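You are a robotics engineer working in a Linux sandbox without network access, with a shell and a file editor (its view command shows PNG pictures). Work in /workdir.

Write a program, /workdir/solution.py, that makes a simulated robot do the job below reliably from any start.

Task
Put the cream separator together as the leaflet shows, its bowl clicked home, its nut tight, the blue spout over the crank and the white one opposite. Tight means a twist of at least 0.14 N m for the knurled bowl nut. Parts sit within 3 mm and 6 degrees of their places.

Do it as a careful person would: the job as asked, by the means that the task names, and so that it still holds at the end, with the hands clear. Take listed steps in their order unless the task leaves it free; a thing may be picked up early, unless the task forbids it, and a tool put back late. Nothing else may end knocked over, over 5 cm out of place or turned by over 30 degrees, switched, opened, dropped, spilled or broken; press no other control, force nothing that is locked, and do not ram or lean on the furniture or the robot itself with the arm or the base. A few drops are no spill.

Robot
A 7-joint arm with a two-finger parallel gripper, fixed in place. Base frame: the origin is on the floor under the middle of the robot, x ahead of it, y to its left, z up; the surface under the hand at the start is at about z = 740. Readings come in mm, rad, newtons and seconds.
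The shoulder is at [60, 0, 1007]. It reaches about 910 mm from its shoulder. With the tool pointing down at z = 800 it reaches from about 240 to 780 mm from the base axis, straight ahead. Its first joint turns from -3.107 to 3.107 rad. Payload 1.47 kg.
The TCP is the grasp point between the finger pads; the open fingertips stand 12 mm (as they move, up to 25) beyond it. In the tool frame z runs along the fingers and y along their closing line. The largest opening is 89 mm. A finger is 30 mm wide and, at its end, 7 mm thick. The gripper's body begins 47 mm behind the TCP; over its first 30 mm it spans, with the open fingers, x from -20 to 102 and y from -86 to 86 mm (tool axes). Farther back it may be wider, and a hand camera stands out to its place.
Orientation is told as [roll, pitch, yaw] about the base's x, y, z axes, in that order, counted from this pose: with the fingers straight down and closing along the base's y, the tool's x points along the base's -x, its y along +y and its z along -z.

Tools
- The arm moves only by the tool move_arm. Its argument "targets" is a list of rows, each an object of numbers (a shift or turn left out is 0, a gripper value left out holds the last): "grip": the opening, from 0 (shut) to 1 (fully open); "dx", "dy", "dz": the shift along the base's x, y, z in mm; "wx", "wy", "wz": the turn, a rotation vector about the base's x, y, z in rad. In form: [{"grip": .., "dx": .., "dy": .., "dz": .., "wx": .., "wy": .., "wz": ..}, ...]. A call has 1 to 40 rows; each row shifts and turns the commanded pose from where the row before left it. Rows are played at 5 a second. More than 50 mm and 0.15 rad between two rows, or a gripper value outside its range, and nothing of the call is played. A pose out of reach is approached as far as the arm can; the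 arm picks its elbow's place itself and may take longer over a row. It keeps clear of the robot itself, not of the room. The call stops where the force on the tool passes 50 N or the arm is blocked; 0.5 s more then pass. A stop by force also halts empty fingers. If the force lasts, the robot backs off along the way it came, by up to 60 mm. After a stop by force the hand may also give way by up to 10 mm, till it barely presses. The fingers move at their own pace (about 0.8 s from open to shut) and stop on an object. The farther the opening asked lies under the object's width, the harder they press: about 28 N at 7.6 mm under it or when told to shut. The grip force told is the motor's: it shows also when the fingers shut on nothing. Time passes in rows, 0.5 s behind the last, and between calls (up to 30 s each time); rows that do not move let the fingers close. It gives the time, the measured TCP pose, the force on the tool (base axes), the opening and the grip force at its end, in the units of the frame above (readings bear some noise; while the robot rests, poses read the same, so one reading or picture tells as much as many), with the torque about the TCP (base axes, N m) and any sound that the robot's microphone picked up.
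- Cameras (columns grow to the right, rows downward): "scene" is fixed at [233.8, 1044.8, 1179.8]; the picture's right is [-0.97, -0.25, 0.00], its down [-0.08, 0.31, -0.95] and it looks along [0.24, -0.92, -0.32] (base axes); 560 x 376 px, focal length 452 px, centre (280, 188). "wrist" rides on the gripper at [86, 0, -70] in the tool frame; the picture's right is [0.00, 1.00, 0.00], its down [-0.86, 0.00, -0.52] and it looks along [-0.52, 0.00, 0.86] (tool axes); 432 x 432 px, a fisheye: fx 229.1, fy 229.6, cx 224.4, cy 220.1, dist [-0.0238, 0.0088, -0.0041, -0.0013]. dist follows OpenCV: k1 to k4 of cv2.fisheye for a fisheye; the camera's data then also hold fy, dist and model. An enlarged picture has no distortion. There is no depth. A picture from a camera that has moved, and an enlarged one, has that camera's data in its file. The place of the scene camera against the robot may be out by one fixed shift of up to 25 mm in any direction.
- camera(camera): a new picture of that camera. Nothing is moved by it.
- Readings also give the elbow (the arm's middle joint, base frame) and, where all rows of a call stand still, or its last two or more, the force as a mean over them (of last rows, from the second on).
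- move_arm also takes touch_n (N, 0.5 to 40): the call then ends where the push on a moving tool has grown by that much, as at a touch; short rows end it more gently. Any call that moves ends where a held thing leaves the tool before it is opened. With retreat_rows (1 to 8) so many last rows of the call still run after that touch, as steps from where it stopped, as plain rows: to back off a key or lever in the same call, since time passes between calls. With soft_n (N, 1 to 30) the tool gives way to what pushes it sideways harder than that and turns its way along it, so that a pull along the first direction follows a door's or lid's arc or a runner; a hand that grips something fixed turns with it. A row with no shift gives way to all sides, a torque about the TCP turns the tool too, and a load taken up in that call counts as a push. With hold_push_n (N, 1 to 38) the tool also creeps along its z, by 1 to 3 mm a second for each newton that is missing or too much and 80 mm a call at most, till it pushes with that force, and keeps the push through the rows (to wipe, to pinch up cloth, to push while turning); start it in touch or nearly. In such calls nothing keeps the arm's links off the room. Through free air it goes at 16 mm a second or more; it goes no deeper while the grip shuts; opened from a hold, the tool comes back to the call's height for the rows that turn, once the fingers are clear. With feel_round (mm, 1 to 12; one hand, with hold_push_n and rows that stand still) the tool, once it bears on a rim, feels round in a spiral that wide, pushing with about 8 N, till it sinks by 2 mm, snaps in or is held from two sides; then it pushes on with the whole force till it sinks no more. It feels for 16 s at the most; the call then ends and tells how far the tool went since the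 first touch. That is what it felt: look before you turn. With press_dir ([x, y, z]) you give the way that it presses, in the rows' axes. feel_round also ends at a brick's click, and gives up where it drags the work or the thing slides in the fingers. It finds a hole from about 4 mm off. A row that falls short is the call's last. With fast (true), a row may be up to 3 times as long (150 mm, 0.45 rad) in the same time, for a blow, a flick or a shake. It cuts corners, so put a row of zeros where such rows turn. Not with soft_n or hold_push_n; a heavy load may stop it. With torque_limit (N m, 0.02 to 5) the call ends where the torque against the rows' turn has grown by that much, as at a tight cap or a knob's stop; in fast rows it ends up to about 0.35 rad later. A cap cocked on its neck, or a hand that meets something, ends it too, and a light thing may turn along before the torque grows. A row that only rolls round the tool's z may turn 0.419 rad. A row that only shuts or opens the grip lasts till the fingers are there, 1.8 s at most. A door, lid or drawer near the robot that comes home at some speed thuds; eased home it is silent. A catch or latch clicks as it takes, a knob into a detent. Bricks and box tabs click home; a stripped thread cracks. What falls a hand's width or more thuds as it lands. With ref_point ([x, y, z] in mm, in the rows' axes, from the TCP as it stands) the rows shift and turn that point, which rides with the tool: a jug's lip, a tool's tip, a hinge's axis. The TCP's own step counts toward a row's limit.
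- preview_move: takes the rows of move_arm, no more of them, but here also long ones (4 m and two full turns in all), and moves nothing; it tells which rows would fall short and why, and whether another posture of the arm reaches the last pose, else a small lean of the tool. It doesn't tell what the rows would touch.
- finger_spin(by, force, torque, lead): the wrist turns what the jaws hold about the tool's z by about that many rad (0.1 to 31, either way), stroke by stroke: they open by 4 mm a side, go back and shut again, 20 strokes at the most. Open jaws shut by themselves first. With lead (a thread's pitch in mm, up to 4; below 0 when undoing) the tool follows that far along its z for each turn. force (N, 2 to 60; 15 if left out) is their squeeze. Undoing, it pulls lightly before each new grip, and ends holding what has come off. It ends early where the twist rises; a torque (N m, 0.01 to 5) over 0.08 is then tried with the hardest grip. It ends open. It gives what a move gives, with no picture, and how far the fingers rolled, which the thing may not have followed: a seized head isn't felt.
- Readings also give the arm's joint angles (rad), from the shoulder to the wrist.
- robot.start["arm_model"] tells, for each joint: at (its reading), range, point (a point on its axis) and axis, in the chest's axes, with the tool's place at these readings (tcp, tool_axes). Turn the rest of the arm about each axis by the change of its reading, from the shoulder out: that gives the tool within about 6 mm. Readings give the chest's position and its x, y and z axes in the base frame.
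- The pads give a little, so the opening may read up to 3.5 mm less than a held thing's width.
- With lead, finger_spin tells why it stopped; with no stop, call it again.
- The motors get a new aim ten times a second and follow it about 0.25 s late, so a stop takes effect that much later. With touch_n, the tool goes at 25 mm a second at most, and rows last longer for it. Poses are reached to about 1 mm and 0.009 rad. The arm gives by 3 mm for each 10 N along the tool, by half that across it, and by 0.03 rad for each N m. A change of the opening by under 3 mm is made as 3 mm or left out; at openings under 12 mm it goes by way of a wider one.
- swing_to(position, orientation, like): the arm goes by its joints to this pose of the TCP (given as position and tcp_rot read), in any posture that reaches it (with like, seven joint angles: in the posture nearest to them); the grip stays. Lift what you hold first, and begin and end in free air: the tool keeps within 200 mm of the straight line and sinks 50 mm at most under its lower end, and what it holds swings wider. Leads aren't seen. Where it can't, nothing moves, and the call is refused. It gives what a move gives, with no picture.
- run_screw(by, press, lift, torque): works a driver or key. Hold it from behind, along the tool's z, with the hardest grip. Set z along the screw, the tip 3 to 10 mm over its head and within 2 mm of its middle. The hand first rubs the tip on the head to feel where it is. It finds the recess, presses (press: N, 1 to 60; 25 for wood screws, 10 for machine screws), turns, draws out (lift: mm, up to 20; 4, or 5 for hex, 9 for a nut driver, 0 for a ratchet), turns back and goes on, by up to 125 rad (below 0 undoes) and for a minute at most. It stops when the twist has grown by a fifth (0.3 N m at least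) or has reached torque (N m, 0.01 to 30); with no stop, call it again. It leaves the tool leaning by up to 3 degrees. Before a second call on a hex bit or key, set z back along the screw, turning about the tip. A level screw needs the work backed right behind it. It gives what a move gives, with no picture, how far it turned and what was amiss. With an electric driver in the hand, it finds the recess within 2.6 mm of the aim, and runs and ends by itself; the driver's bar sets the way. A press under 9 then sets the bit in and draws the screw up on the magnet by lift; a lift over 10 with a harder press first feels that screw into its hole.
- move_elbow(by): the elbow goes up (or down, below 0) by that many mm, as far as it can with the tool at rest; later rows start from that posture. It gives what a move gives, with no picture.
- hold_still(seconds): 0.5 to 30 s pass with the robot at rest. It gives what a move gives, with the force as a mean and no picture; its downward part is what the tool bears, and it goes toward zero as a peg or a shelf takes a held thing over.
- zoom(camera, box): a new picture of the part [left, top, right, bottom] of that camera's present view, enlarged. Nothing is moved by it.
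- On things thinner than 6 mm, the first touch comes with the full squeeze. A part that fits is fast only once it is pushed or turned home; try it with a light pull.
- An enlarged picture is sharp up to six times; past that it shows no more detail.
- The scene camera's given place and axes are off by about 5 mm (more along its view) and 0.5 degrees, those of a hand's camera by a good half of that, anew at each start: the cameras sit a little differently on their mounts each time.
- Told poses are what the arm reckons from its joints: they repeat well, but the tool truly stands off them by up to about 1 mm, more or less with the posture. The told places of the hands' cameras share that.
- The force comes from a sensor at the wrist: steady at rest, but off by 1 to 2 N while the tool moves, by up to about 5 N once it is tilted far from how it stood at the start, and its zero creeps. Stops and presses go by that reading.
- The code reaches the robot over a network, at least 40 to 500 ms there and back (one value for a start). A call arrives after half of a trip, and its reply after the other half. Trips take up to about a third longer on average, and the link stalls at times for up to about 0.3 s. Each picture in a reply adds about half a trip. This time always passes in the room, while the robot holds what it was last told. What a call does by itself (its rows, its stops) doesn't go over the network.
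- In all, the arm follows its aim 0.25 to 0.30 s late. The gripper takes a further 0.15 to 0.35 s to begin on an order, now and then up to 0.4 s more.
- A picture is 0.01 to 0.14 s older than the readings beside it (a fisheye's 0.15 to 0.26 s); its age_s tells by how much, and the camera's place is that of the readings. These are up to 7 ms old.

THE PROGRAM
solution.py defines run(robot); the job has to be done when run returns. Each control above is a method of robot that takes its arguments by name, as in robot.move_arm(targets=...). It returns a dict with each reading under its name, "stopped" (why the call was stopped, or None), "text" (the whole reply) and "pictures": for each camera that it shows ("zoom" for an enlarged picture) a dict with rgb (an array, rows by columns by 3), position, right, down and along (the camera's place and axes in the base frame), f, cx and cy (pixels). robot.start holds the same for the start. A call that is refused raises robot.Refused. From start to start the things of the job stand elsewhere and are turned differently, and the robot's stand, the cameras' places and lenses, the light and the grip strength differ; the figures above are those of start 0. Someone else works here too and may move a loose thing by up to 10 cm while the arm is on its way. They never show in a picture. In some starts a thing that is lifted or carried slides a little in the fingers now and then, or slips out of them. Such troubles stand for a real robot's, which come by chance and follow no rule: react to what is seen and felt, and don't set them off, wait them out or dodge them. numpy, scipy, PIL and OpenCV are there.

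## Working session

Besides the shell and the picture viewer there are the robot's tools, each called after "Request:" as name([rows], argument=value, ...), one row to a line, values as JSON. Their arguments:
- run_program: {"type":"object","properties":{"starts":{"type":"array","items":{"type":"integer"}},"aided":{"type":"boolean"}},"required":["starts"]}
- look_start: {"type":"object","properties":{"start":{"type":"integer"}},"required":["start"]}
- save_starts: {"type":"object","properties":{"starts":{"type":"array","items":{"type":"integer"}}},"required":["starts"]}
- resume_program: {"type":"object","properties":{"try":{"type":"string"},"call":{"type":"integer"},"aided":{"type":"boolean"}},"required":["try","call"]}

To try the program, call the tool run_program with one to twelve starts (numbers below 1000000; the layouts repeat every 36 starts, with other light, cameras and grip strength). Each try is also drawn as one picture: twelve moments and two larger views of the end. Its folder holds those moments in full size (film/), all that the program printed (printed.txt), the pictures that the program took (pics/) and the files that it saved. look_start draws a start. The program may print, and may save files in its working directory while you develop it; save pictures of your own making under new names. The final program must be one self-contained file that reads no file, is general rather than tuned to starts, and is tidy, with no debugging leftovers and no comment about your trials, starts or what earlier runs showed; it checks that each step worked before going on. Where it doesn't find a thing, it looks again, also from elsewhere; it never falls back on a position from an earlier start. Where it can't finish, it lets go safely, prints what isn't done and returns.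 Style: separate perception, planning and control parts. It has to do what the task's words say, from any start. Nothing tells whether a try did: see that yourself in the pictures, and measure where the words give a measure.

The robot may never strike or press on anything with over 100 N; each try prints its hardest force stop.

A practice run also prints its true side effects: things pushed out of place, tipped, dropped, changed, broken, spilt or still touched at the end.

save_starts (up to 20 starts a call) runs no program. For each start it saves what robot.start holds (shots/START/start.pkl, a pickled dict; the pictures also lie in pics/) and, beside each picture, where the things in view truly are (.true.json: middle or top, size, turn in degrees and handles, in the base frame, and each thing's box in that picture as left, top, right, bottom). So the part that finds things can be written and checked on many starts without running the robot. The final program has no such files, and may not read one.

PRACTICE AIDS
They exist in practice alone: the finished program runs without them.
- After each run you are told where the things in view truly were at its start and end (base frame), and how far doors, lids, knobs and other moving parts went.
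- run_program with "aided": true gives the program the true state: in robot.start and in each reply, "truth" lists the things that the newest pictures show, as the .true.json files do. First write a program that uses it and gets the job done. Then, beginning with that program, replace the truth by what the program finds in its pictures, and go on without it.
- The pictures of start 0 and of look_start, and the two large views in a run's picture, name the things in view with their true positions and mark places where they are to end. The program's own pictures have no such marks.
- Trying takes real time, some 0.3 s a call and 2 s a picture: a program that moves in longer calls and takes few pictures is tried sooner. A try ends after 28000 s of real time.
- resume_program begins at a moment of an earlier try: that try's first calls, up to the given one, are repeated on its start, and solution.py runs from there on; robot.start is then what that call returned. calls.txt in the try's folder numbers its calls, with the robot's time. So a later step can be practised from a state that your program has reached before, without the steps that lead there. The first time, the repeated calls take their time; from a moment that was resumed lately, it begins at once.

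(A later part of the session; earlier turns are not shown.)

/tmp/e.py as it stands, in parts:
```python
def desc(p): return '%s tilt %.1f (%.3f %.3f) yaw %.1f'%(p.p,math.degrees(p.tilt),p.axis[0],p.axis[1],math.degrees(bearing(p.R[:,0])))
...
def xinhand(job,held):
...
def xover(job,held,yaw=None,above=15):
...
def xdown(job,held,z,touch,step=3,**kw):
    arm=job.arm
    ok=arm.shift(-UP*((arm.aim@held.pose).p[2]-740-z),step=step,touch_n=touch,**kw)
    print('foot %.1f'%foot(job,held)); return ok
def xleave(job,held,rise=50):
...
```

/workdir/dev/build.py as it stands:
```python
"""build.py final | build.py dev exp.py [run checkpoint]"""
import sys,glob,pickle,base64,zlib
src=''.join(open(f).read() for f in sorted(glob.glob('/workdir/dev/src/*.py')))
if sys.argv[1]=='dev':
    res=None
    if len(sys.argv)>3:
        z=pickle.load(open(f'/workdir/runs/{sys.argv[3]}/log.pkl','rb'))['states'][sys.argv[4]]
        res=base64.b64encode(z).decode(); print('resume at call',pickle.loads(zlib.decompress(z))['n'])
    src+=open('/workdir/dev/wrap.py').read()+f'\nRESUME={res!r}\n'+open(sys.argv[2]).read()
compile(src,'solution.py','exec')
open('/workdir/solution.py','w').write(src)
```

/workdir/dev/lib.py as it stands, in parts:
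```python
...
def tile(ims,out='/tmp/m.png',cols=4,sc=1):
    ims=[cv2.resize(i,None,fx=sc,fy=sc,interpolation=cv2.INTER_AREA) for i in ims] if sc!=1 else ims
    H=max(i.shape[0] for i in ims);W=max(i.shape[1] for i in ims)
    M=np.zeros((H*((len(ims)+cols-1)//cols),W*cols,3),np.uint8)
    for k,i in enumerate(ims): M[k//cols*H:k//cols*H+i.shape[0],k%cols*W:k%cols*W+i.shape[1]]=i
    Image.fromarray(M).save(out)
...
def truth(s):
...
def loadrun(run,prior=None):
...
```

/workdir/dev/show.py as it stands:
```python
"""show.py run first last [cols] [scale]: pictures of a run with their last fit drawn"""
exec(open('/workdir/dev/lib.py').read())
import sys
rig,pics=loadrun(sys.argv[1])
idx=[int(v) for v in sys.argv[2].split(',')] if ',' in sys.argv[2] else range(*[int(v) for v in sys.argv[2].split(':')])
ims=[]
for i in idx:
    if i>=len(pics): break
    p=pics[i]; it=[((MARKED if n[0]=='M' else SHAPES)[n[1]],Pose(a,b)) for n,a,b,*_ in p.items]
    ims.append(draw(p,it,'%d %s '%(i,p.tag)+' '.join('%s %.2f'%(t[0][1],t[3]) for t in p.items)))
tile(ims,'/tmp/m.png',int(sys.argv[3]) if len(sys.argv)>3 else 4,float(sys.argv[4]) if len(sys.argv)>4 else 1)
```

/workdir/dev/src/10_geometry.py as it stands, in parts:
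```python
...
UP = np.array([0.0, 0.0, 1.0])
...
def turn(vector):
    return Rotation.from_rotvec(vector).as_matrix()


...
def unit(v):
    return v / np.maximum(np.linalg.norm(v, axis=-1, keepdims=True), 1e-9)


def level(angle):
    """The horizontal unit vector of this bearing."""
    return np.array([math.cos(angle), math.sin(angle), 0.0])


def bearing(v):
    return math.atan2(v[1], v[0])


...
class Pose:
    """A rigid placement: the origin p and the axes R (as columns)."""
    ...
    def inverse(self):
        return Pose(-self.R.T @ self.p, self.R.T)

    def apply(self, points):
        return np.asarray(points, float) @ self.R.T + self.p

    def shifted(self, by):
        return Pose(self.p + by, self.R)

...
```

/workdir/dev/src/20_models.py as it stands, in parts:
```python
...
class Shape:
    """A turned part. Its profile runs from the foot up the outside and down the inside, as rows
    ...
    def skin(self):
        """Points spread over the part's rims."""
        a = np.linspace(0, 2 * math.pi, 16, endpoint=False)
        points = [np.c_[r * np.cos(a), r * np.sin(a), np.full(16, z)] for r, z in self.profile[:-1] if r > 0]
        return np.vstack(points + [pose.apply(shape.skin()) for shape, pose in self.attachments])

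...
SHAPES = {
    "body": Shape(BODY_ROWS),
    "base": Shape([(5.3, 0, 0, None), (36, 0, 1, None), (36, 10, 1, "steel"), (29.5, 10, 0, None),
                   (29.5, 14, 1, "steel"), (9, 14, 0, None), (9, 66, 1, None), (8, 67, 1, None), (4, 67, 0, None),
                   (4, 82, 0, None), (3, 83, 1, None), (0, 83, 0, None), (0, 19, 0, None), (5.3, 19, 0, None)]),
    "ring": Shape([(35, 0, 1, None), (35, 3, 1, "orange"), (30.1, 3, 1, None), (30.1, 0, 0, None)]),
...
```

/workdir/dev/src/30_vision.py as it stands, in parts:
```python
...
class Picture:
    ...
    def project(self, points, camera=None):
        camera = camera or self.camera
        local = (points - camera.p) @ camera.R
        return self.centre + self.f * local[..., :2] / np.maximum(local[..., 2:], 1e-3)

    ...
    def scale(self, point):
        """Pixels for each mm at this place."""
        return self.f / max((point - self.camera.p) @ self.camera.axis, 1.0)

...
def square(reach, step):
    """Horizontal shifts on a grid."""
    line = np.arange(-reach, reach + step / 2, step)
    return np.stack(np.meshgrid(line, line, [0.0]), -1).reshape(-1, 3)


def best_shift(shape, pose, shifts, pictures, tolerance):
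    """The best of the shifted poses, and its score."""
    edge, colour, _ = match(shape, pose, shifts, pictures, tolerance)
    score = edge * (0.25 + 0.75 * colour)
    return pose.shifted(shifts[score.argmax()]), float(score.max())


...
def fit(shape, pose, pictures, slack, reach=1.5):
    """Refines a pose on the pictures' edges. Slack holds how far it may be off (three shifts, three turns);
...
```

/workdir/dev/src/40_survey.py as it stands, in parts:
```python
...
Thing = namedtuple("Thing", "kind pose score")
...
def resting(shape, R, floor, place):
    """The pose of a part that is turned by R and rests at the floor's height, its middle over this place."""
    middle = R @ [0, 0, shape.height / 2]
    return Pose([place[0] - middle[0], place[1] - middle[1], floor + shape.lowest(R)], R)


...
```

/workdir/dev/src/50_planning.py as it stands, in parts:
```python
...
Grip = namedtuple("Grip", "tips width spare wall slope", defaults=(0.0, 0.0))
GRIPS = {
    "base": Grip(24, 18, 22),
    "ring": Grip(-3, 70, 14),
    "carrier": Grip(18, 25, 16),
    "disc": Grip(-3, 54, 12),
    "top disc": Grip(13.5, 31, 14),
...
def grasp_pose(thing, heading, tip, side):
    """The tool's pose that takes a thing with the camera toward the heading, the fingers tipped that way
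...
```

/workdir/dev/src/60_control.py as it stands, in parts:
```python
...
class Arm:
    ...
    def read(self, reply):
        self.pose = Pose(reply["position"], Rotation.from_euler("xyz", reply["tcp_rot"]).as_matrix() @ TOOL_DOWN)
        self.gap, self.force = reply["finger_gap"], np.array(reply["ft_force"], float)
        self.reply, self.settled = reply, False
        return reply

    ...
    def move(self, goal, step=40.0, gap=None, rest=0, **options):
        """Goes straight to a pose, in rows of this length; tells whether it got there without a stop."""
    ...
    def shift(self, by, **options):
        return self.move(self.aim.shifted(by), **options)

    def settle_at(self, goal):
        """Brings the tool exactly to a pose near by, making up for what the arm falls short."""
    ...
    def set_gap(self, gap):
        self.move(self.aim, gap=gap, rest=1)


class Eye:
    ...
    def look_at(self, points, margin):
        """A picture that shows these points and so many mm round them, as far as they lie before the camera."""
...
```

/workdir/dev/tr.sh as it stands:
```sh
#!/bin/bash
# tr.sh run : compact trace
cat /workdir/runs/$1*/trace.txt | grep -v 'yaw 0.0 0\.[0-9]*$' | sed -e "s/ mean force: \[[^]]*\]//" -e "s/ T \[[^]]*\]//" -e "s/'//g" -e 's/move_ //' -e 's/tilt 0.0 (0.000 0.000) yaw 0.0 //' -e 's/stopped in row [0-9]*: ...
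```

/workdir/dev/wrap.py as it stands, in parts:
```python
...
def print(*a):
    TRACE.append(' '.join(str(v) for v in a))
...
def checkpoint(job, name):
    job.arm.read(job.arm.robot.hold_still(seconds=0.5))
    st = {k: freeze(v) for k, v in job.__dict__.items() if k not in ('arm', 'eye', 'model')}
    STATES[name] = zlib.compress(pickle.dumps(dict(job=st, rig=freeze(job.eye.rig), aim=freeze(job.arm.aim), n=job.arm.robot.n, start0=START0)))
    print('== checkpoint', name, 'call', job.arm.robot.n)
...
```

View /tmp/m.png

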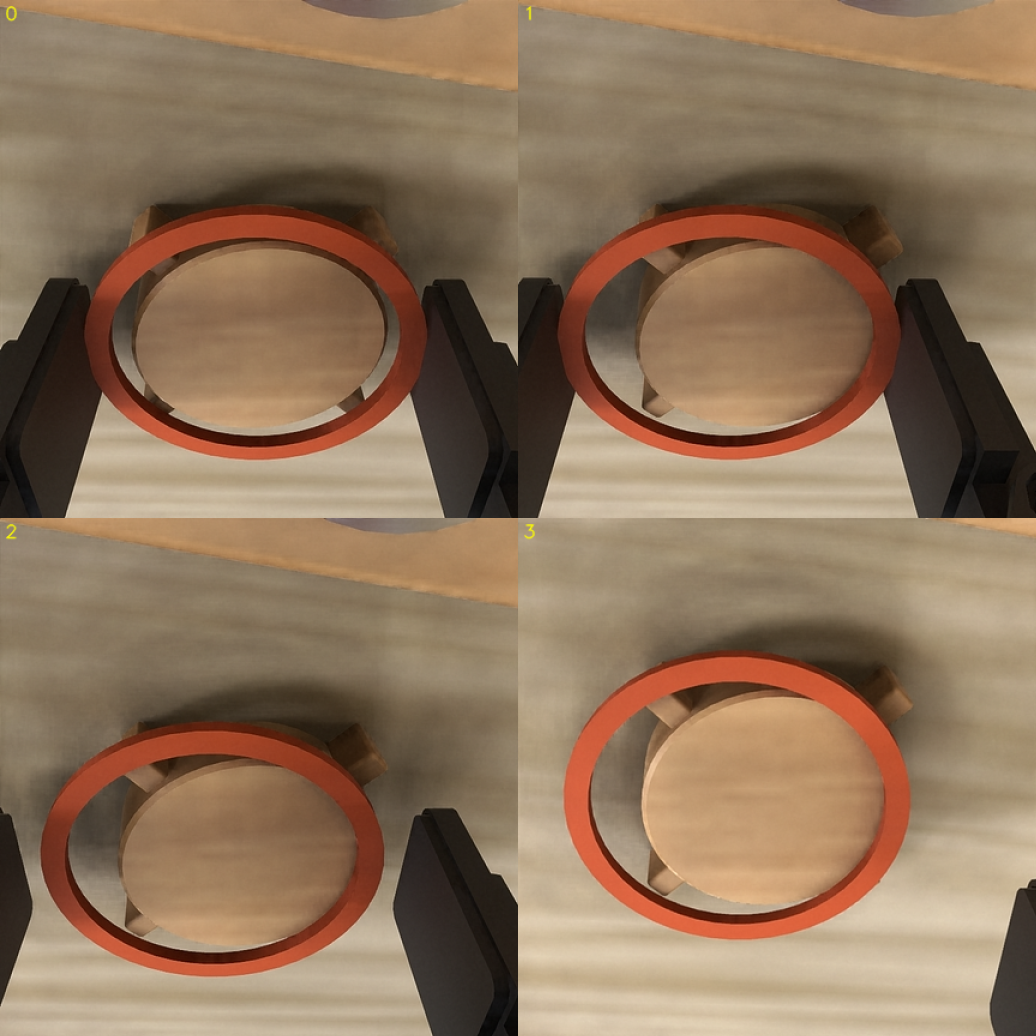

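```bash
cd /workdir && cat dev/exp1.py > /tmp/e.py && cat >> /tmp/e.py <<'E'
def experiment(job):
    arm,eye=job.arm,job.eye
    arm.aim=arm.pose
    c=np.array([381.6,241.1,752]); S=SHAPES['ring']
    job.loose=[t for t in job.loose if t.kind!='ring']
    pic=eye.look_at(Pose(c).apply(S.skin()),18)
    pose,sc=best_shift(S,Pose(c+UP*1.5),square(14,1.0),[pic],0.8)
    pose,sh=fit(S,pose,[pic],[2,2,1.5,0.06,0.06,0]); print(desc(pose),sc,sh)
    out=unit((c-pose.p)*[1,1,0]); heading=bearing(out)+math.pi/2; print(heading)
    GRIPS['ring']=Grip(0,9,8,30.55)
    g=grasp_pose(Thing('ring',pose,1),heading,0,-1)
    arm.move(g.shifted(UP*12),gap=17)
    arm.settle_at(g.shifted(UP*3))
    print('goal',g.p)
    arm.shift(-UP*6,step=0.7,touch_n=2)
    arm.shift(UP*1.0)
    eye.look_at(pose.apply(S.skin()),10)
    arm.set_gap(0)
    held=Thing('ring',arm.pose.inverse()@pose,1)
    eye.look_at(pose.apply(S.skin()),10)
    arm.shift(UP*20,step=7); arm.shift(UP*50)
    held,pose=xinhand(job,held)
    held=xover(job,held)
    checkpoint(job,'ringover')
    xdown(job,held,145,3)
    held,pose=xinhand(job,held)
    xdown(job,held,134,2,step=0.7)
    held,pose=xinhand(job,held)
    xleave(job,held)
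E
python3 dev/build.py dev /tmp/e.py 014_start0 base; tail -3 runs/022_start0/calls.txt
```

```text
resume at call 57
71 134.2 s zoom
72 135.6 s move_arm
73 136.3 s zoom
```

Request:
resume_program(try="022_start0", call=72)

```text
start 0: the program ran to its end; ended at 153 s after 13 calls; force stops 0; side effects: none; picture: runs/023_start0/film.png
truly, at the start (base frame, mm): bowl ring middle [382.0, 241.0, 753.0], turned -85.0 degrees; disc carrier middle [695.0, 445.0, 762.0], turned 166.0 degrees; separator disc middle [489.0, 449.0, 771.0], turned -92.0 degrees; separator disc middle [487.0, 379.0, 771.0], turned -92.0 degrees; separator disc middle [484.0, 309.0, 771.0], turned -92.0 degrees; separator disc middle [481.0, 239.0, 771.0], turned -92.0 degrees; separator disc middle [573.0, 446.0, 771.0], turned -92.0 degrees; separator disc middle [570.0, 376.0, 771.0], turned -92.0 degrees; separator disc middle [568.0, 306.0, 771.0], turned -92.0 degrees; top disc middle [565.0, 236.0, 777.0], turned -92.0 degrees; bowl hood middle [363.0, 513.0, 768.0], turned -34.0 degrees; skim milk spout middle [480.0, -233.0, 764.0], turned 102.0 degrees; cream spout middle [425.0, -469.0, 756.0], turned 175.0 degrees; float chamber middle [663.0, -139.0, 763.0], turned -8.0 degrees; milk float middle [378.0, 12.0, 750.0], turned 79.0 degrees; milk tank middle [714.0, -445.0, 784.0], turned 153.0 degrees
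truly, at the end (base frame, mm): bowl ring middle [381.0, 246.0, 755.0], turned -84.0 degrees; disc carrier middle [695.0, 445.0, 762.0], turned 166.0 degrees; separator disc middle [489.0, 449.0, 771.0], turned -92.0 degrees; separator disc middle [487.0, 379.0, 771.0], turned -92.0 degrees; separator disc middle [484.0, 309.0, 771.0], turned -92.0 degrees; separator disc middle [481.0, 239.0, 771.0], turned -92.0 degrees; separator disc middle [573.0, 446.0, 771.0], turned -92.0 degrees; separator disc middle [570.0, 376.0, 771.0], turned -92.0 degrees; separator disc middle [568.0, 306.0, 771.0], turned -92.0 degrees; top disc middle [565.0, 236.0, 777.0], turned -92.0 degrees; bowl hood middle [363.0, 513.0, 768.0], turned -34.0 degrees; skim milk spout middle [480.0, -233.0, 764.0], turned 102.0 degrees; cream spout middle [425.0, -469.0, 756.0], turned 175.0 degrees; float chamber middle [663.0, -139.0, 763.0], turned -8.0 degrees; milk float middle [378.0, 12.0, 750.0], turned 79.0 degrees; milk tank middle [714.0, -445.0, 784.0], turned 153.0 degrees
Traceback (most recent call last):
  File "solution.py", line 1145, in run
    experiment(job)
    ~~~~~~~~~~^^^^^
  File "solution.py", line 1245, in experiment
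    held,pose=xinhand(job,held)
```

```bash
cd /workdir && dev/tr.sh 023 | grep -v picture && python3 dev/show.py 023 0:12 4 0.75
```

```text
[380.56 248.98 753.39] tilt 4.4 (-0.011 0.076) yaw 0.0 0.7558930210064343 0.9464062003082827
0.1309982636866689
 #59 {d: [4.5, -28.9, -14.8], g: 17.0} t138 [384.7, 221.2, 792.9] F [0.1, 0.0, -0.2] gap 16.8 0.0 
 #60 {d: [0.0, 0.0, -9.0]} t140 [385.1, 221.5, 783.7] F [-0.1, 0.2, -0.3] gap 16.8 0.0 
 #61 {d: [-0.8, -0.8, -0.2]} t141 [384.2, 220.2, 783.7] F [0.0, 0.2, -0.3] gap 16.8 0.0 
 #62 {d: [0.1, 0.5, -0.2]} t142 [384.2, 220.4, 783.7] F [-0.1, 0.3, -0.3] gap 16.8 0.0 
goal [384.27 220.67 780.47]
 #63 {touch_n: 2, d: [0.0, 0.0, -6.0]} t144 [384.3, 220.2, 781.3] F [-0.1, 0.0, 0.4] gap 16.8 0.1 TOUCH
 #64 {d: [0.0, 0.0, 1.0]} t145 [384.3, 220.3, 782.3] F [0.1, 0.0, -0.2] gap 16.8 0.0 
 #66 {d: [0.0, 0.0, 0.0], g: 0.0} t148 [384.3, 220.4, 782.5] F [0.4, 0.0, 0.6] gap 0.0 22.5
 #68 {d: [0.0, 0.0, 20.0]} t151 [384.6, 221.3, 803.2] F [0.1, 0.0, -0.2] gap 0.0 23.1 
 #69 {d: [0.0, 0.0, 50.0]} t152 [384.1, 220.7, 852.0] F [-0.2, -0.1, -0.4] gap 0.0 22.7 
in hand [  0.07 -30.98  26.81] -> [ -0.08 -31.55  26.43] turn [-0.83  0.17  0.01] share 0.19 world [380.73 250.04 823.55] tilt 5.2 (-0.017 0.090) yaw 0.1 tool-told [0.61 0.18 0.33]
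Traceback (most recent call last):
  File "solution.py", line 1145, in run
    experiment(job)
    ~~~~~~~~~~^^^^^
  File "solution.py", line 1245, in experiment
    held,pose=xinhand(job,held)
              ~~~~~~~^^^^^^^^^^
  File "solution.py", line 1191, in xinhand
    assert share>0.4
           ^^^^^^^^^
AssertionError
```

View /tmp/m.png

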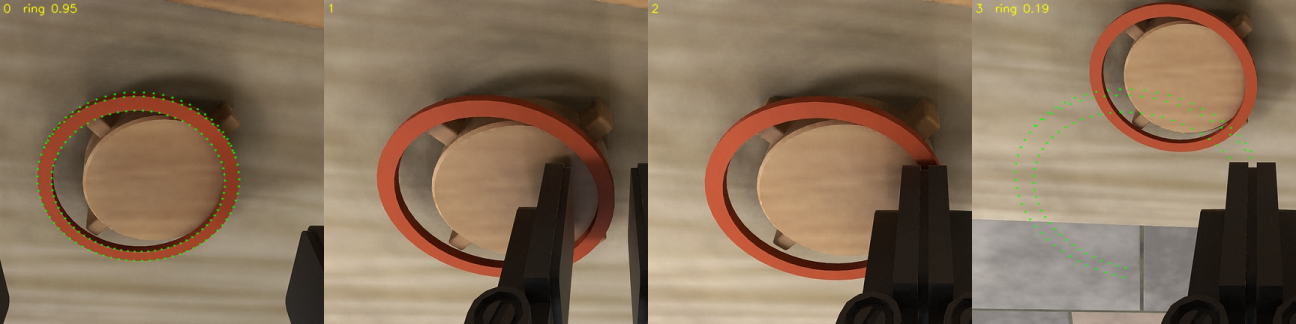

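```bash
cd /workdir && cat dev/exp1.py > /tmp/e.py && cat >> /tmp/e.py <<'E'
def experiment(job):
    arm,eye=job.arm,job.eye
    arm.aim=arm.pose
    c=np.array([381.6,241.1,752]); S=SHAPES['ring']
    job.loose=[t for t in job.loose if t.kind!='ring']
    pts=Pose(c).apply(S.skin())
    arm.set_gap(66)
    y=arm.aim.R[:,1]; x=np.cross(y,UP)
    piv=Pose(c-26*y)
    g=piv@Pose([0,0,0],turn(x*0.14))@piv.inverse()@arm.aim
    arm.move(g)
    job.eye.look_at(pts+UP*3,15)
    arm.shift(-y*11,step=4)
    job.eye.look_at(pts+UP*3,15)
    arm.set_gap(80)
    arm.shift(UP*40)
    pic=eye.look_at(Pose(c).apply(S.skin()),18)
    pose,sc=best_shift(S,Pose(c+UP*1.5),square(16,1.0),[pic],0.8)
    pose,sh=fit(S,pose,[pic],[2,2,1.5,0.06,0.06,0]); print(desc(pose),sc,sh)
    out=-unit((c-pose.p)*[1,1,0]); heading=bearing(out)-math.pi/2; print(heading)
    GRIPS['ring']=Grip(-2,9,4,30.55)
    g=grasp_pose(Thing('ring',pose,1),heading,0,1)
    arm.move(g.shifted(UP*14),gap=13)
    arm.settle_at(g.shifted(UP*7))
    print('goal',g.p)
    arm.shift(-UP*7,step=1.5,touch_n=2)
    eye.look_at(pose.apply(S.skin()),10)
    arm.set_gap(0)
    held=Thing('ring',arm.pose.inverse()@pose,1)
    eye.look_at(pose.apply(S.skin()),10)
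    arm.shift(UP*20,step=7); arm.shift(UP*50)
    held,pose=xinhand(job,held)
    held=xover(job,held)
    checkpoint(job,'ringover')
    xdown(job,held,145,3)
    held,pose=xinhand(job,held)
    xdown(job,held,134,2,step=0.7)
    held,pose=xinhand(job,held)
    xleave(job,held)
E
python3 dev/build.py dev /tmp/e.py 014_start0 base
```

```text
resume at call 57
```

Request:
resume_program(try="015_start0", call=63)

```text
start 0: the program ran to its end; ended at 151 s after 20 calls; force stops 0; side effects: none; picture: runs/024_start0/film.png
truly, at the start (base frame, mm): bowl ring middle [382.0, 241.0, 753.0], turned -85.0 degrees; disc carrier middle [695.0, 445.0, 762.0], turned 166.0 degrees; separator disc middle [489.0, 449.0, 771.0], turned -92.0 degrees; separator disc middle [487.0, 379.0, 771.0], turned -92.0 degrees; separator disc middle [484.0, 309.0, 771.0], turned -92.0 degrees; separator disc middle [481.0, 239.0, 771.0], turned -92.0 degrees; separator disc middle [573.0, 446.0, 771.0], turned -92.0 degrees; separator disc middle [570.0, 376.0, 771.0], turned -92.0 degrees; separator disc middle [568.0, 306.0, 771.0], turned -92.0 degrees; top disc middle [565.0, 236.0, 777.0], turned -92.0 degrees; bowl hood middle [363.0, 513.0, 768.0], turned -34.0 degrees; skim milk spout middle [480.0, -233.0, 764.0], turned 102.0 degrees; cream spout middle [425.0, -469.0, 756.0], turned 175.0 degrees; float chamber middle [663.0, -139.0, 763.0], turned -8.0 degrees; milk float middle [378.0, 12.0, 750.0], turned 79.0 degrees; milk tank middle [714.0, -445.0, 784.0], turned 153.0 degrees
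truly, at the end (base frame, mm): bowl ring middle [380.0, 253.0, 753.0], turned -86.0 degrees; disc carrier middle [695.0, 445.0, 762.0], turned 166.0 degrees; separator disc middle [489.0, 449.0, 771.0], turned -92.0 degrees; separator disc middle [487.0, 379.0, 771.0], turned -92.0 degrees; separator disc middle [484.0, 309.0, 771.0], turned -92.0 degrees; separator disc middle [481.0, 239.0, 771.0], turned -92.0 degrees; separator disc middle [573.0, 446.0, 771.0], turned -92.0 degrees; separator disc middle [570.0, 376.0, 771.0], turned -92.0 degrees; separator disc middle [568.0, 306.0, 771.0], turned -92.0 degrees; top disc middle [565.0, 236.0, 777.0], turned -92.0 degrees; bowl hood middle [363.0, 513.0, 768.0], turned -34.0 degrees; skim milk spout middle [480.0, -233.0, 764.0], turned 102.0 degrees; cream spout middle [425.0, -469.0, 756.0], turned 175.0 degrees; float chamber middle [663.0, -139.0, 763.0], turned -8.0 degrees; milk float middle [378.0, 12.0, 750.0], turned 79.0 degrees; milk tank middle [714.0, -445.0, 784.0], turned 153.0 degrees
Traceback (most recent call last):
  File "solution.py", line 1145, in run
    experiment(job)
    ~~~~~~~~~~^^^^^
  File "solution.py", line 1255, in experiment
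    held,pose=xinhand(job,held)
```

```bash
cd /workdir && dev/tr.sh 024 | grep -v picture && python3 dev/show.py 024 0:12 4 0.75
```

```text
 #58 {d: [0.0, 0.0, 0.0], g: 66.0} t126 [381.9, 241.4, 768.0] F [0.1, 0.0, 0.1] gap 69.9 11.1
 #59 {d: [-0.4, 2.4, 3.5]} t128 [381.7, 243.6, 771.8] F [0.1, -0.2, 0.2] gap 69.9 10.5 
 #61 {d: [-1.6, 10.9, -0.0]} t130 [379.3, 254.8, 770.8] F [0.1, -0.2, -0.3] gap 69.9 10.8 
 #63 {d: [0.0, 0.0, 0.0], g: 80.0} t133 [379.4, 254.6, 770.9] F [0.1, -0.1, -0.2] gap 80.0 0.0
 #64 {d: [0.0, 0.0, 40.0]} t134 [379.8, 254.6, 811.2] F [0.0, -0.3, -0.2] gap 80.0 0.1 
[377.19 255.55 753.13] tilt 0.6 (-0.009 0.005) yaw 0.0 0.3927648592544566 0.31557198317309376
0.2964427820829163
 #66 {d: [-11.9, 30.3, -21.4], g: 13.0} t137 [368.4, 284.1, 789.5] F [-0.2, 0.1, -0.3] gap 12.9 0.1 
 #67 {d: [0.0, 0.0, -7.0]} t138 [367.8, 284.3, 782.5] F [0.1, 0.2, -0.2] gap 12.9 0.1 
 #68 {d: [0.3, 0.6, 0.2]} t139 [368.4, 285.5, 783.1] F [-0.1, -0.1, -0.1] gap 12.9 0.1 
 #69 {d: [-0.3, -0.6, -0.4]} t140 [368.6, 285.1, 782.1] F [0.0, -0.2, -0.9] gap 12.9 0.0 
 #70 {d: [-0.5, -0.2, 0.6]} t142 [367.6, 284.8, 783.0] F [0.1, 0.0, -0.2] gap 12.9 0.0 
goal [368.06 284.88 775.72]
 #71 {touch_n: 2, d: [0.0, 0.0, -7.0]} t144 [367.3, 284.5, 776.3] F [0.1, 0.0, -0.1] gap 12.9 0.1 TOUCH
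 #73 {d: [0.0, 0.0, 0.0], g: 0.0} t146 [367.4, 284.6, 776.4] F [0.1, 0.0, -0.1] gap 0.0 22.8
 #75 {d: [0.0, 0.0, 20.0]} t149 [367.9, 284.9, 796.5] F [-0.1, 0.1, -0.1] gap 0.0 22.5 
 #76 {d: [0.0, 0.0, 50.0]} t150 [367.4, 284.7, 846.5] F [-0.1, -0.3, -0.1] gap 0.0 22.5 
in hand [ 0.64 30.44 23.55] -> [ 0.66 30.28 23.22] turn [-1.17  1.72  0.  ] share 0.19 world [377.9  255.81 823.05] tilt 2.7 (-0.044 0.015) yaw 0.1 tool-told [ 0.69 -0.03 -0.49]
Traceback (most recent call last):
  File "solution.py", line 1145, in run
    experiment(job)
    ~~~~~~~~~~^^^^^
  File "solution.py", line 1255, in experiment
    held,pose=xinhand(job,held)
              ~~~~~~~^^^^^^^^^^
  File "solution.py", line 1191, in xinhand
    assert share>0.4
           ^^^^^^^^^
AssertionError
```

View /tmp/m.png

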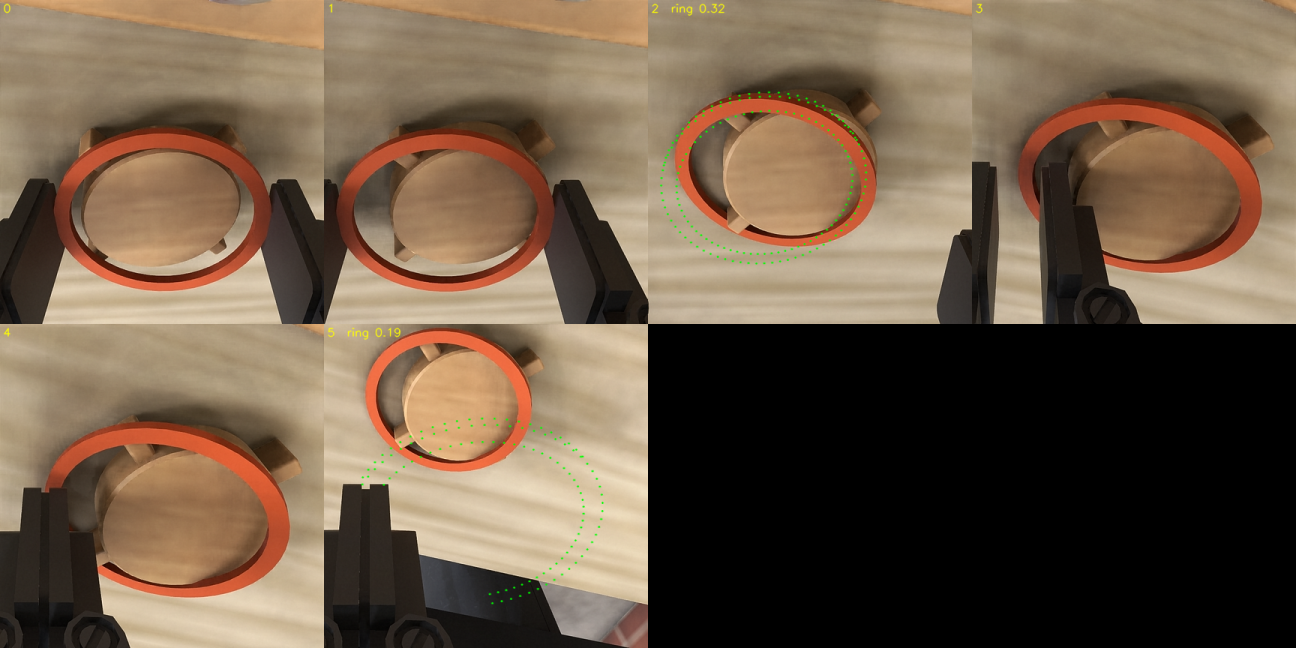

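```bash
cd /workdir && cat dev/exp1.py > /tmp/e.py && cat >> /tmp/e.py <<'E'
def experiment(job):
    arm,eye=job.arm,job.eye
    arm.aim=arm.pose
    c=np.array([381.6,241.1,752]); S=SHAPES['ring']
    job.loose=[t for t in job.loose if t.kind!='ring']
    pic=eye.look_at(Pose(c).apply(S.skin()),18)
    pose,sc=best_shift(S,Pose(c+UP*1.5),square(14,1.0),[pic],0.8)
    pose,sh=fit(S,pose,[pic],[2,2,1.5,0.06,0.06,0]); print(desc(pose),sc,sh)
    out=unit((c-pose.p)*[1,1,0]); heading=bearing(out)+math.pi/2; print(heading)
    GRIPS['ring']=Grip(0,9,8,30.55)
    g=grasp_pose(Thing('ring',pose,1),heading,0,-1)
    arm.move(g.shifted(UP*12),gap=15)
    arm.move(g.shifted(UP*5))
    print('goal',g.p)
    arm.shift(-UP*8,step=0.7,touch_n=2)
    eye.look_at(pose.apply(S.skin()),10)
    arm.set_gap(0)
    held=Thing('ring',arm.pose.inverse()@pose,1)
    eye.look_at(pose.apply(S.skin()),10)
    arm.shift(UP*20,step=7); arm.shift(UP*50)
    held,pose=xinhand(job,held)
    held=xover(job,held)
    checkpoint(job,'ringover')
    xdown(job,held,145,3)
    held,pose=xinhand(job,held)
    xdown(job,held,134,2,step=0.7)
    held,pose=xinhand(job,held)
    xleave(job,held)
E
python3 dev/build.py dev /tmp/e.py 014_start0 base
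```

```text
resume at call 57
```

Request:
resume_program(try="022_start0", call=72)

```text
start 0: the program ran to its end; ended at 151 s after 10 calls; force stops 0; side effects: none; picture: runs/025_start0/film.png
truly, at the start (base frame, mm): bowl ring middle [382.0, 241.0, 753.0], turned -85.0 degrees; disc carrier middle [695.0, 445.0, 762.0], turned 166.0 degrees; separator disc middle [489.0, 449.0, 771.0], turned -92.0 degrees; separator disc middle [487.0, 379.0, 771.0], turned -92.0 degrees; separator disc middle [484.0, 309.0, 771.0], turned -92.0 degrees; separator disc middle [481.0, 239.0, 771.0], turned -92.0 degrees; separator disc middle [573.0, 446.0, 771.0], turned -92.0 degrees; separator disc middle [570.0, 376.0, 771.0], turned -92.0 degrees; separator disc middle [568.0, 306.0, 771.0], turned -92.0 degrees; top disc middle [565.0, 236.0, 777.0], turned -92.0 degrees; bowl hood middle [363.0, 513.0, 768.0], turned -34.0 degrees; skim milk spout middle [480.0, -233.0, 764.0], turned 102.0 degrees; cream spout middle [425.0, -469.0, 756.0], turned 175.0 degrees; float chamber middle [663.0, -139.0, 763.0], turned -8.0 degrees; milk float middle [378.0, 12.0, 750.0], turned 79.0 degrees; milk tank middle [714.0, -445.0, 784.0], turned 153.0 degrees
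truly, at the end (base frame, mm): bowl ring middle [383.0, 249.0, 754.0], turned -85.0 degrees; disc carrier middle [695.0, 445.0, 762.0], turned 166.0 degrees; separator disc middle [489.0, 449.0, 771.0], turned -92.0 degrees; separator disc middle [487.0, 379.0, 771.0], turned -92.0 degrees; separator disc middle [484.0, 309.0, 771.0], turned -92.0 degrees; separator disc middle [481.0, 239.0, 771.0], turned -92.0 degrees; separator disc middle [573.0, 446.0, 771.0], turned -92.0 degrees; separator disc middle [570.0, 376.0, 771.0], turned -92.0 degrees; separator disc middle [568.0, 306.0, 771.0], turned -92.0 degrees; top disc middle [565.0, 236.0, 777.0], turned -92.0 degrees; bowl hood middle [363.0, 513.0, 768.0], turned -34.0 degrees; skim milk spout middle [480.0, -233.0, 764.0], turned 102.0 degrees; cream spout middle [425.0, -469.0, 756.0], turned 175.0 degrees; float chamber middle [663.0, -139.0, 763.0], turned -8.0 degrees; milk float middle [378.0, 12.0, 750.0], turned 79.0 degrees; milk tank middle [714.0, -445.0, 784.0], turned 153.0 degrees
Traceback (most recent call last):
  File "solution.py", line 1145, in run
    experiment(job)
    ~~~~~~~~~~^^^^^
  File "solution.py", line 1244, in experiment
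    held,pose=xinhand(job,held)
```

```bash
cd /workdir && dev/tr.sh 025 | grep -v picture && python3 dev/show.py 025 0:12 4 0.75
```

```text
[380.56 248.98 753.39] tilt 4.4 (-0.011 0.076) yaw 0.0 0.756177616855993 0.9462938228098872
0.13085945727313364
 #59 {d: [4.5, -28.9, -14.8], g: 15.0} t138 [385.1, 220.9, 793.1] F [0.0, 0.0, -0.1] gap 14.7 0.0 
 #60 {d: [0.0, 0.0, -7.0]} t140 [385.2, 221.1, 786.1] F [0.0, 0.1, -0.2] gap 14.7 0.0 
goal [384.27 220.67 780.48]
 #61 {touch_n: 2, d: [0.0, 0.0, -8.0]} t143 [385.2, 221.4, 781.2] F [-0.3, -0.2, 0.3] gap 14.7 0.0 TOUCH
 #63 {d: [0.0, 0.0, 0.0], g: 0.0} t146 [385.4, 221.4, 782.5] F [-0.1, -0.1, 0.7] gap 0.0 22.7 | the held thing left the tool; the commanded pose is now the measured one
 #65 {d: [0.0, 0.0, 20.0]} t148 [386.0, 221.5, 802.6] F [0.0, 0.0, -0.3] gap 0.0 22.8 
 #66 {d: [0.0, 0.0, 50.0]} t150 [385.1, 221.5, 852.4] F [0.0, 0.2, -0.1] gap 0.0 22.8 
in hand [ -1.12 -30.13  26.88] -> [ -1.4  -30.72  27.19] turn [-0.42  0.21  0.02] share 0.19 world [380.55 249.73 822.95] tilt 4.8 (-0.016 0.082) yaw 0.1 tool-told [0.63 0.12 0.01]
Traceback (most recent call last):
  File "solution.py", line 1145, in run
    experiment(job)
    ~~~~~~~~~~^^^^^
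  File "solution.py", line 1244, in experiment
    held,pose=xinhand(job,held)
              ~~~~~~~^^^^^^^^^^
  File "solution.py", line 1191, in xinhand
    assert share>0.4
           ^^^^^^^^^
AssertionError
```

View /tmp/m.png

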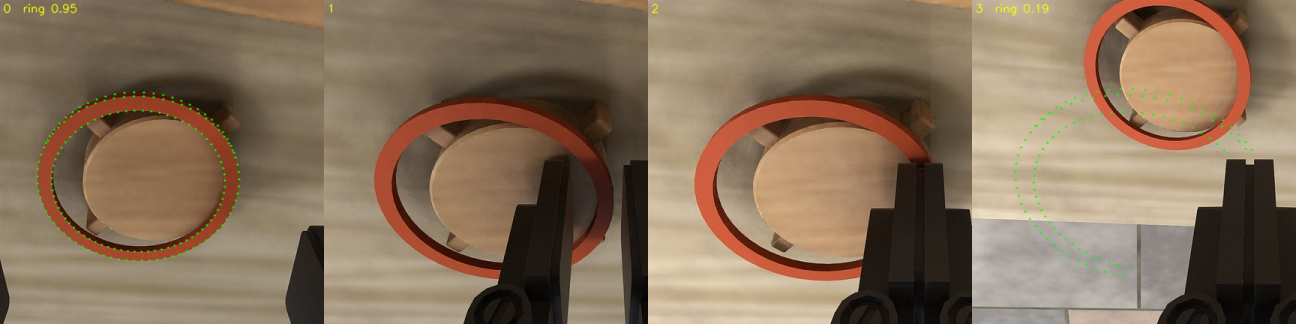

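```bash
cd /workdir && sed -n 62,74p runs/024_start0/calls.txt; cat dev/exp1.py > /tmp/e.py && cat >> /tmp/e.py <<'E'
def experiment(job):
    arm,eye=job.arm,job.eye
    arm.aim=arm.pose
    c=np.array([381.6,241.1,752]); S=SHAPES['ring']
    job.loose=[t for t in job.loose if t.kind!='ring']
    pic=eye.look_at(Pose(c).apply(S.skin()),18)
    tr=[]
    for tilt in (0.1,0.2,0.3,0.4):
        for a in np.arange(12)*math.pi/6:
            R=turn(tilt*level(a))
            tr.append(best_shift(S,resting(S,R,740,c),square(20,1.5),[pic],1.0))
    tr.sort(key=lambda e:-e[1])
    res=[fit(S,p,[pic],[2,2,2,0.1,0.1,0],2.5) for p,_ in tr[:5]]
    for p,s in res: print(desc(p),s)
    pose,sh=max(res,key=lambda e:e[1])
    fit(S,pose,[pic],[2,2,2,0.1,0.1,0],1)
    out=-unit(pose.axis*[1,1,0]); heading=bearing(out)+math.pi/2; print(heading)
    GRIPS['ring']=Grip(-3,9,8,30.55)
    g=grasp_pose(Thing('ring',pose,1),heading,0,-1)
    arm.move(g.shifted(pose.axis*16),gap=17)
    print('goal',g.p)
    arm.move(g,step=2,touch_n=2)
    eye.look_at(pose.apply(S.skin()),10)
    arm.set_gap(0)
    held=Thing('ring',arm.pose.inverse()@pose,1)
    eye.look_at(pose.apply(S.skin()),10)
    arm.shift(UP*20,step=7); arm.shift(UP*50)
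    held,pose=xinhand(job,held)
    held=xover(job,held)
    checkpoint(job,'ringover')
    xdown(job,held,145,3)
    held,pose=xinhand(job,held)
    xdown(job,held,134,2,step=0.7)
    held,pose=xinhand(job,held)
    xleave(job,held)
E
python3 dev/build.py dev /tmp/e.py 014_start0 base
```

```text
62 122.0 s move_arm
63 123.8 s move_arm
64 126.3 s move_arm
65 127.7 s move_arm
66 128.3 s zoom
67 130.1 s move_arm
68 130.8 s zoom
69 132.8 s move_arm
70 133.9 s move_arm
71 134.6 s zoom
72 136.8 s move_arm
73 138.0 s move_arm
74 139.1 s move_arm
resume at call 57
```

Request:
resume_program(try="024_start0", call=70)

```text
start 0: the program ran to its end; ended at 171 s after 21 calls; force stops 0; side effects: none; picture: runs/026_start0/film.png
truly, at the start (base frame, mm): bowl ring middle [382.0, 241.0, 753.0], turned -85.0 degrees; disc carrier middle [695.0, 445.0, 762.0], turned 166.0 degrees; separator disc middle [489.0, 449.0, 771.0], turned -92.0 degrees; separator disc middle [487.0, 379.0, 771.0], turned -92.0 degrees; separator disc middle [484.0, 309.0, 771.0], turned -92.0 degrees; separator disc middle [481.0, 239.0, 771.0], turned -92.0 degrees; separator disc middle [573.0, 446.0, 771.0], turned -92.0 degrees; separator disc middle [570.0, 376.0, 771.0], turned -92.0 degrees; separator disc middle [568.0, 306.0, 771.0], turned -92.0 degrees; top disc middle [565.0, 236.0, 777.0], turned -92.0 degrees; bowl hood middle [363.0, 513.0, 768.0], turned -34.0 degrees; skim milk spout middle [480.0, -233.0, 764.0], turned 102.0 degrees; cream spout middle [425.0, -469.0, 756.0], turned 175.0 degrees; float chamber middle [663.0, -139.0, 763.0], turned -8.0 degrees; milk float middle [378.0, 12.0, 750.0], turned 79.0 degrees; milk tank middle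 [714.0, -445.0, 784.0], turned 153.0 degrees
truly, at the end (base frame, mm): bowl ring middle [530.0, -3.0, 877.0], turned -122.0 degrees; disc carrier middle [695.0, 445.0, 762.0], turned 166.0 degrees; separator disc middle [489.0, 449.0, 771.0], turned -92.0 degrees; separator disc middle [487.0, 379.0, 771.0], turned -92.0 degrees; separator disc middle [484.0, 309.0, 771.0], turned -92.0 degrees; separator disc middle [481.0, 239.0, 771.0], turned -92.0 degrees; separator disc middle [573.0, 446.0, 771.0], turned -92.0 degrees; separator disc middle [570.0, 376.0, 771.0], turned -92.0 degrees; separator disc middle [568.0, 306.0, 771.0], turned -92.0 degrees; top disc middle [565.0, 236.0, 777.0], turned -92.0 degrees; bowl hood middle [363.0, 513.0, 768.0], turned -34.0 degrees; skim milk spout middle [480.0, -233.0, 764.0], turned 102.0 degrees; cream spout middle [425.0, -469.0, 756.0], turned 175.0 degrees; float chamber middle [663.0, -139.0, 763.0], turned -8.0 degrees; milk float middle [378.0, 12.0, 750.0], turned 79.0 degrees; milk tank middle [714.0, -445.0, 784.0], turned 153.0 degrees
! seated ring [  0.52   0.08 146.89] tilt 1.0 (-0.006 -0.017) yaw 51.2 0.09 0.29
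```

```bash
cd /workdir && dev/tr.sh 026 | grep -v picture && python3 dev/show.py 026 0:12 4 0.75
```

```text
[379.64 252.76 752.03] tilt 20.3 (-0.216 0.272) yaw 1.1 0.9719743391379583
[379.61 252.75 751.98] tilt 20.3 (-0.215 0.271) yaw 1.3 0.9717744188031803
[379.6  252.74 751.95] tilt 20.3 (-0.216 0.271) yaw 2.9 0.9074912163034884
[379.89 252.35 749.94] tilt 22.2 (-0.268 0.265) yaw 3.4 0.6640720644256365
[379.57 252.74 751.93] tilt 20.2 (-0.215 0.271) yaw 1.5 0.970936158472374
0.6715046627534113
 #59 {d: [9.5, -14.1, -13.2], g: 17.0} t137 [389.5, 240.8, 798.2] F [0.0, 0.2, -0.3] gap 16.8 0.0 
goal [392.76 236.25 783.09]
 #60 {touch_n: 2, d: [3.5, -4.3, -15.0]} t140 [393.4, 236.5, 783.6] F [-0.1, 0.0, 0.0] gap 16.8 0.0 TOUCH
 #62 {d: [0.0, 0.0, 0.0], g: 0.0} t143 [393.3, 236.6, 783.6] F [0.0, 0.1, -0.2] gap 8.1 28.2
 #64 {d: [0.0, 0.0, 20.0]} t146 [392.8, 236.1, 803.3] F [0.0, 0.1, -0.3] gap 8.1 28.0 
 #65 {d: [0.0, 0.0, 50.0]} t147 [392.5, 235.7, 853.9] F [0.0, -0.1, -0.4] gap 8.1 27.7 
in hand [ -0.58 -30.67  22.44] -> [  0.11 -30.66  21.87] turn [ 0.64 -0.41 -0.15] share 0.97 world [379.55 252.72 822.57] tilt 19.7 (-0.205 0.267) yaw 1.1 tool-told [ 0.27  0.27 -0.3 ]
 #67 {d: [0.0, 0.0, 175.5]} t150 [392.1, 235.8, 1029.0] F [0.1, 0.0, -0.2] gap 8.1 27.2 
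 #68 swing {} t153 [529.7, -28.9, 1010.9] F [-0.2, 0.2, -0.1] gap 8.1 27.4 
 #69 {d: [0.0, 0.0, -27.8]} t155 [529.7, -30.2, 983.8] F [0.0, 0.1, -0.2] gap 8.1 28.2 
in hand [  0.11 -30.66  21.87] -> [  0.13 -30.63  21.77] turn [-0.06  0.01 -0.  ] share 0.96 world [530.07   0.5  961.37] tilt 0.2 (0.000 0.003) yaw -38.8 tool-told [ 0.26  0.23 -0.42]
err [-0.06  0.04  0.  ]
 #71 hold_ {seconds: 0.5} t157 [529.8, -30.0, 983.8] F [0.0, 0.0, -0.3] gap 8.1 27.2
== checkpoint ringover call 71
 #72 {touch_n: 3, d: [0.0, 0.0, -76.1]} t163 [530.7, -30.6, 920.0] F [-0.3, -1.8, 0.1] gap 8.1 28.1 TOUCH
foot 158.0
in hand [  0.13 -30.63  21.77] -> [  0.16 -30.61  21.69] turn [0.01 0.04 0.  ] share 0.93 world [531.14  -0.16 898.15] tilt 0.1 (-0.001 0.002) yaw -38.8 tool-told [ 0.28 -0.02  0.05]
 #74 {touch_n: 2, d: [0.0, 0.0, -24.1]} t165 [530.3, -30.3, 920.3] F [-0.5, -0.7, 0.1] gap 8.1 27.7 TOUCH
foot 158.4
in hand [  0.16 -30.61  21.69] -> [  0.17 -30.61  21.68] turn [0.01 0.02 0.  ] share 0.92 world [530.74  -0.22 898.05] tilt 0.1 (-0.001 0.002) yaw -38.8 tool-told [ 0.27 -0.36 -0.34]
 #76 {d: [0.0, 0.0, 0.0], g: 14.6} t168 [530.3, -33.3, 921.1] F [0.0, -5.8, 0.8] gap 13.6 0.0
 #77 {d: [0.0, 0.0, 56.0]} t170 [530.0, -30.2, 976.7] F [0.0, 0.1, -0.3] gap 14.7 0.0 
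! seated ring [  0.52   0.08 146.89] tilt 1.0 (-0.006 -0.017) yaw 51.2 0.09 0.29
```

View /tmp/m.png

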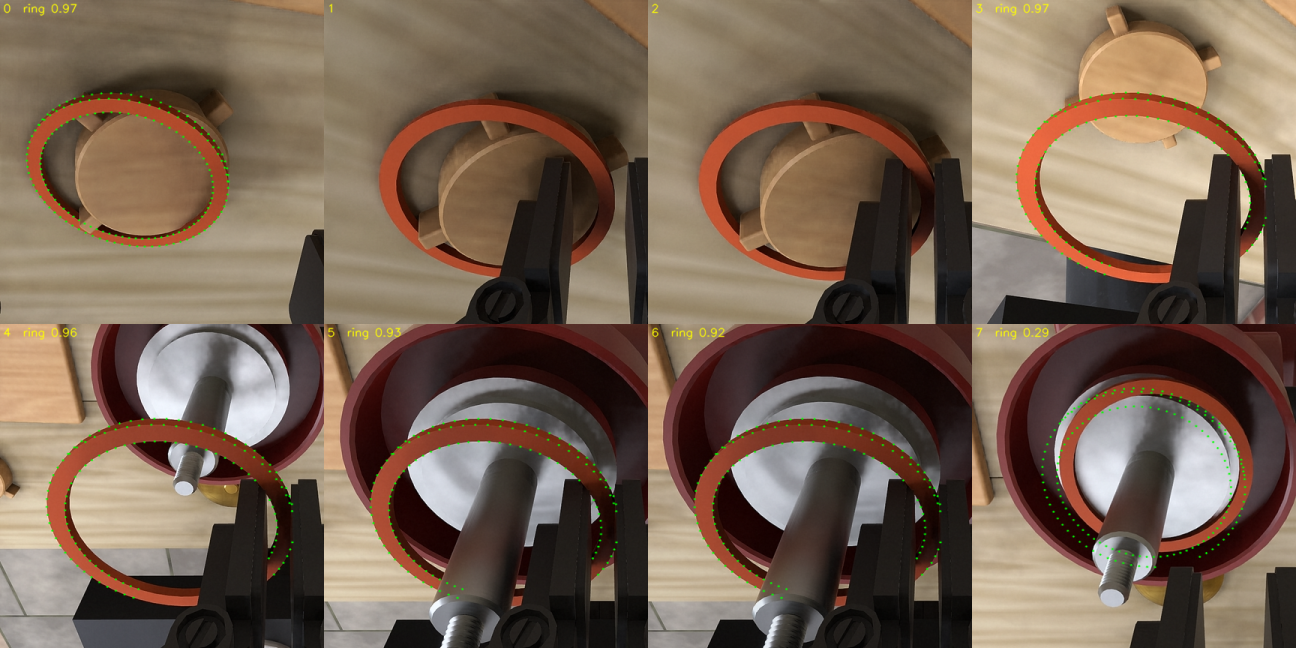

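```bash
cd /workdir
cat > /tmp/a.py <<'E'
exec(open('/workdir/dev/lib.py').read())
rig,pics=loadrun('026')
ims=[]
puck=Shape([(0,0,0,None),(27,0,0,None),(27,14,1,None),(26,15,1,None),(0,15,0,None)])
q,sh=fit(puck,Pose([381.8,241.3,740]),[pics[0],pics[2],pics[3]],[2,2,2,0,0,0],1.5); print(q.p,sh)
def ribs(yaw,L,w,h):
    P=[]
    for k in range(4):
        R=turn(UP*(yaw+k*math.pi/2))
        for a,b in (((27,w,h),(L,w,h)),((27,-w,h),(L,-w,h)),((L,-w,h),(L,w,h)),((L,w,0),(L,w,h)),((L,-w,0),(L,-w,h))):
            P+= [R@(np.array(a)+(np.array(b)-np.array(a))*t) for t in np.linspace(0,1,6)]
    return np.array(P)+[*q.p[:2],740]
for i in (0,3):
    p=pics[i]; c=p.project(q.p+UP*10).astype(int); h=int(52*p.scale(q.p))
    x0,y0=max(c[0]-h,0),max(c[1]-h,0); im=p.rgb[y0:c[1]+h,x0:c[0]+h]; s=650/im.shape[1]
    im=cv2.resize(im,None,fx=s,fy=s,interpolation=cv2.INTER_CUBIC)
    for u,v in (p.project(ribs(math.radians(50),38,3,12))-[x0,y0]+0.5)*s-0.5: cv2.circle(im,(int(u),int(v)),1,(0,255,0),-1)
    ims.append(im)
tile(ims,cols=2)
for s in range(20): print([ (t['yaw'],t['centre'][:2]) for n,c,t in truth(s) if n=='ring'][:1],end=' ')
E
python3 /tmp/a.py
```

```text
[382.38 243.93 740.34] 0.6582795157797855
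[(-85.0, [382.0, 241.0])] [(-81.0, [406.0, 219.0])] [(-93.0, [431.0, 266.0])] [(-79.0, [497.0, 127.0])] [(-90.0, [430.0, 210.0])] [(-121.0, [430.0, 257.0])] [(-91.0, [423.0, 259.0])] [(-63.0, [368.0, 366.0])] [(-86.0, [346.0, 328.0])] [(-115.0, [363.0, 318.0])] [(-108.0, [474.0, 202.0])] [(-107.0, [444.0, 185.0])] [(-85.0, [394.0, 124.0])] [(-102.0, [324.0, 192.0])] [(-109.0, [432.0, 305.0])] [(-84.0, [450.0, 207.0])] [(-93.0, [422.0, 234.0])] [(-87.0, [388.0, 207.0])] [(-71.0, [338.0, 170.0])] [(-55.0, [432.0, 254.0])] 
```

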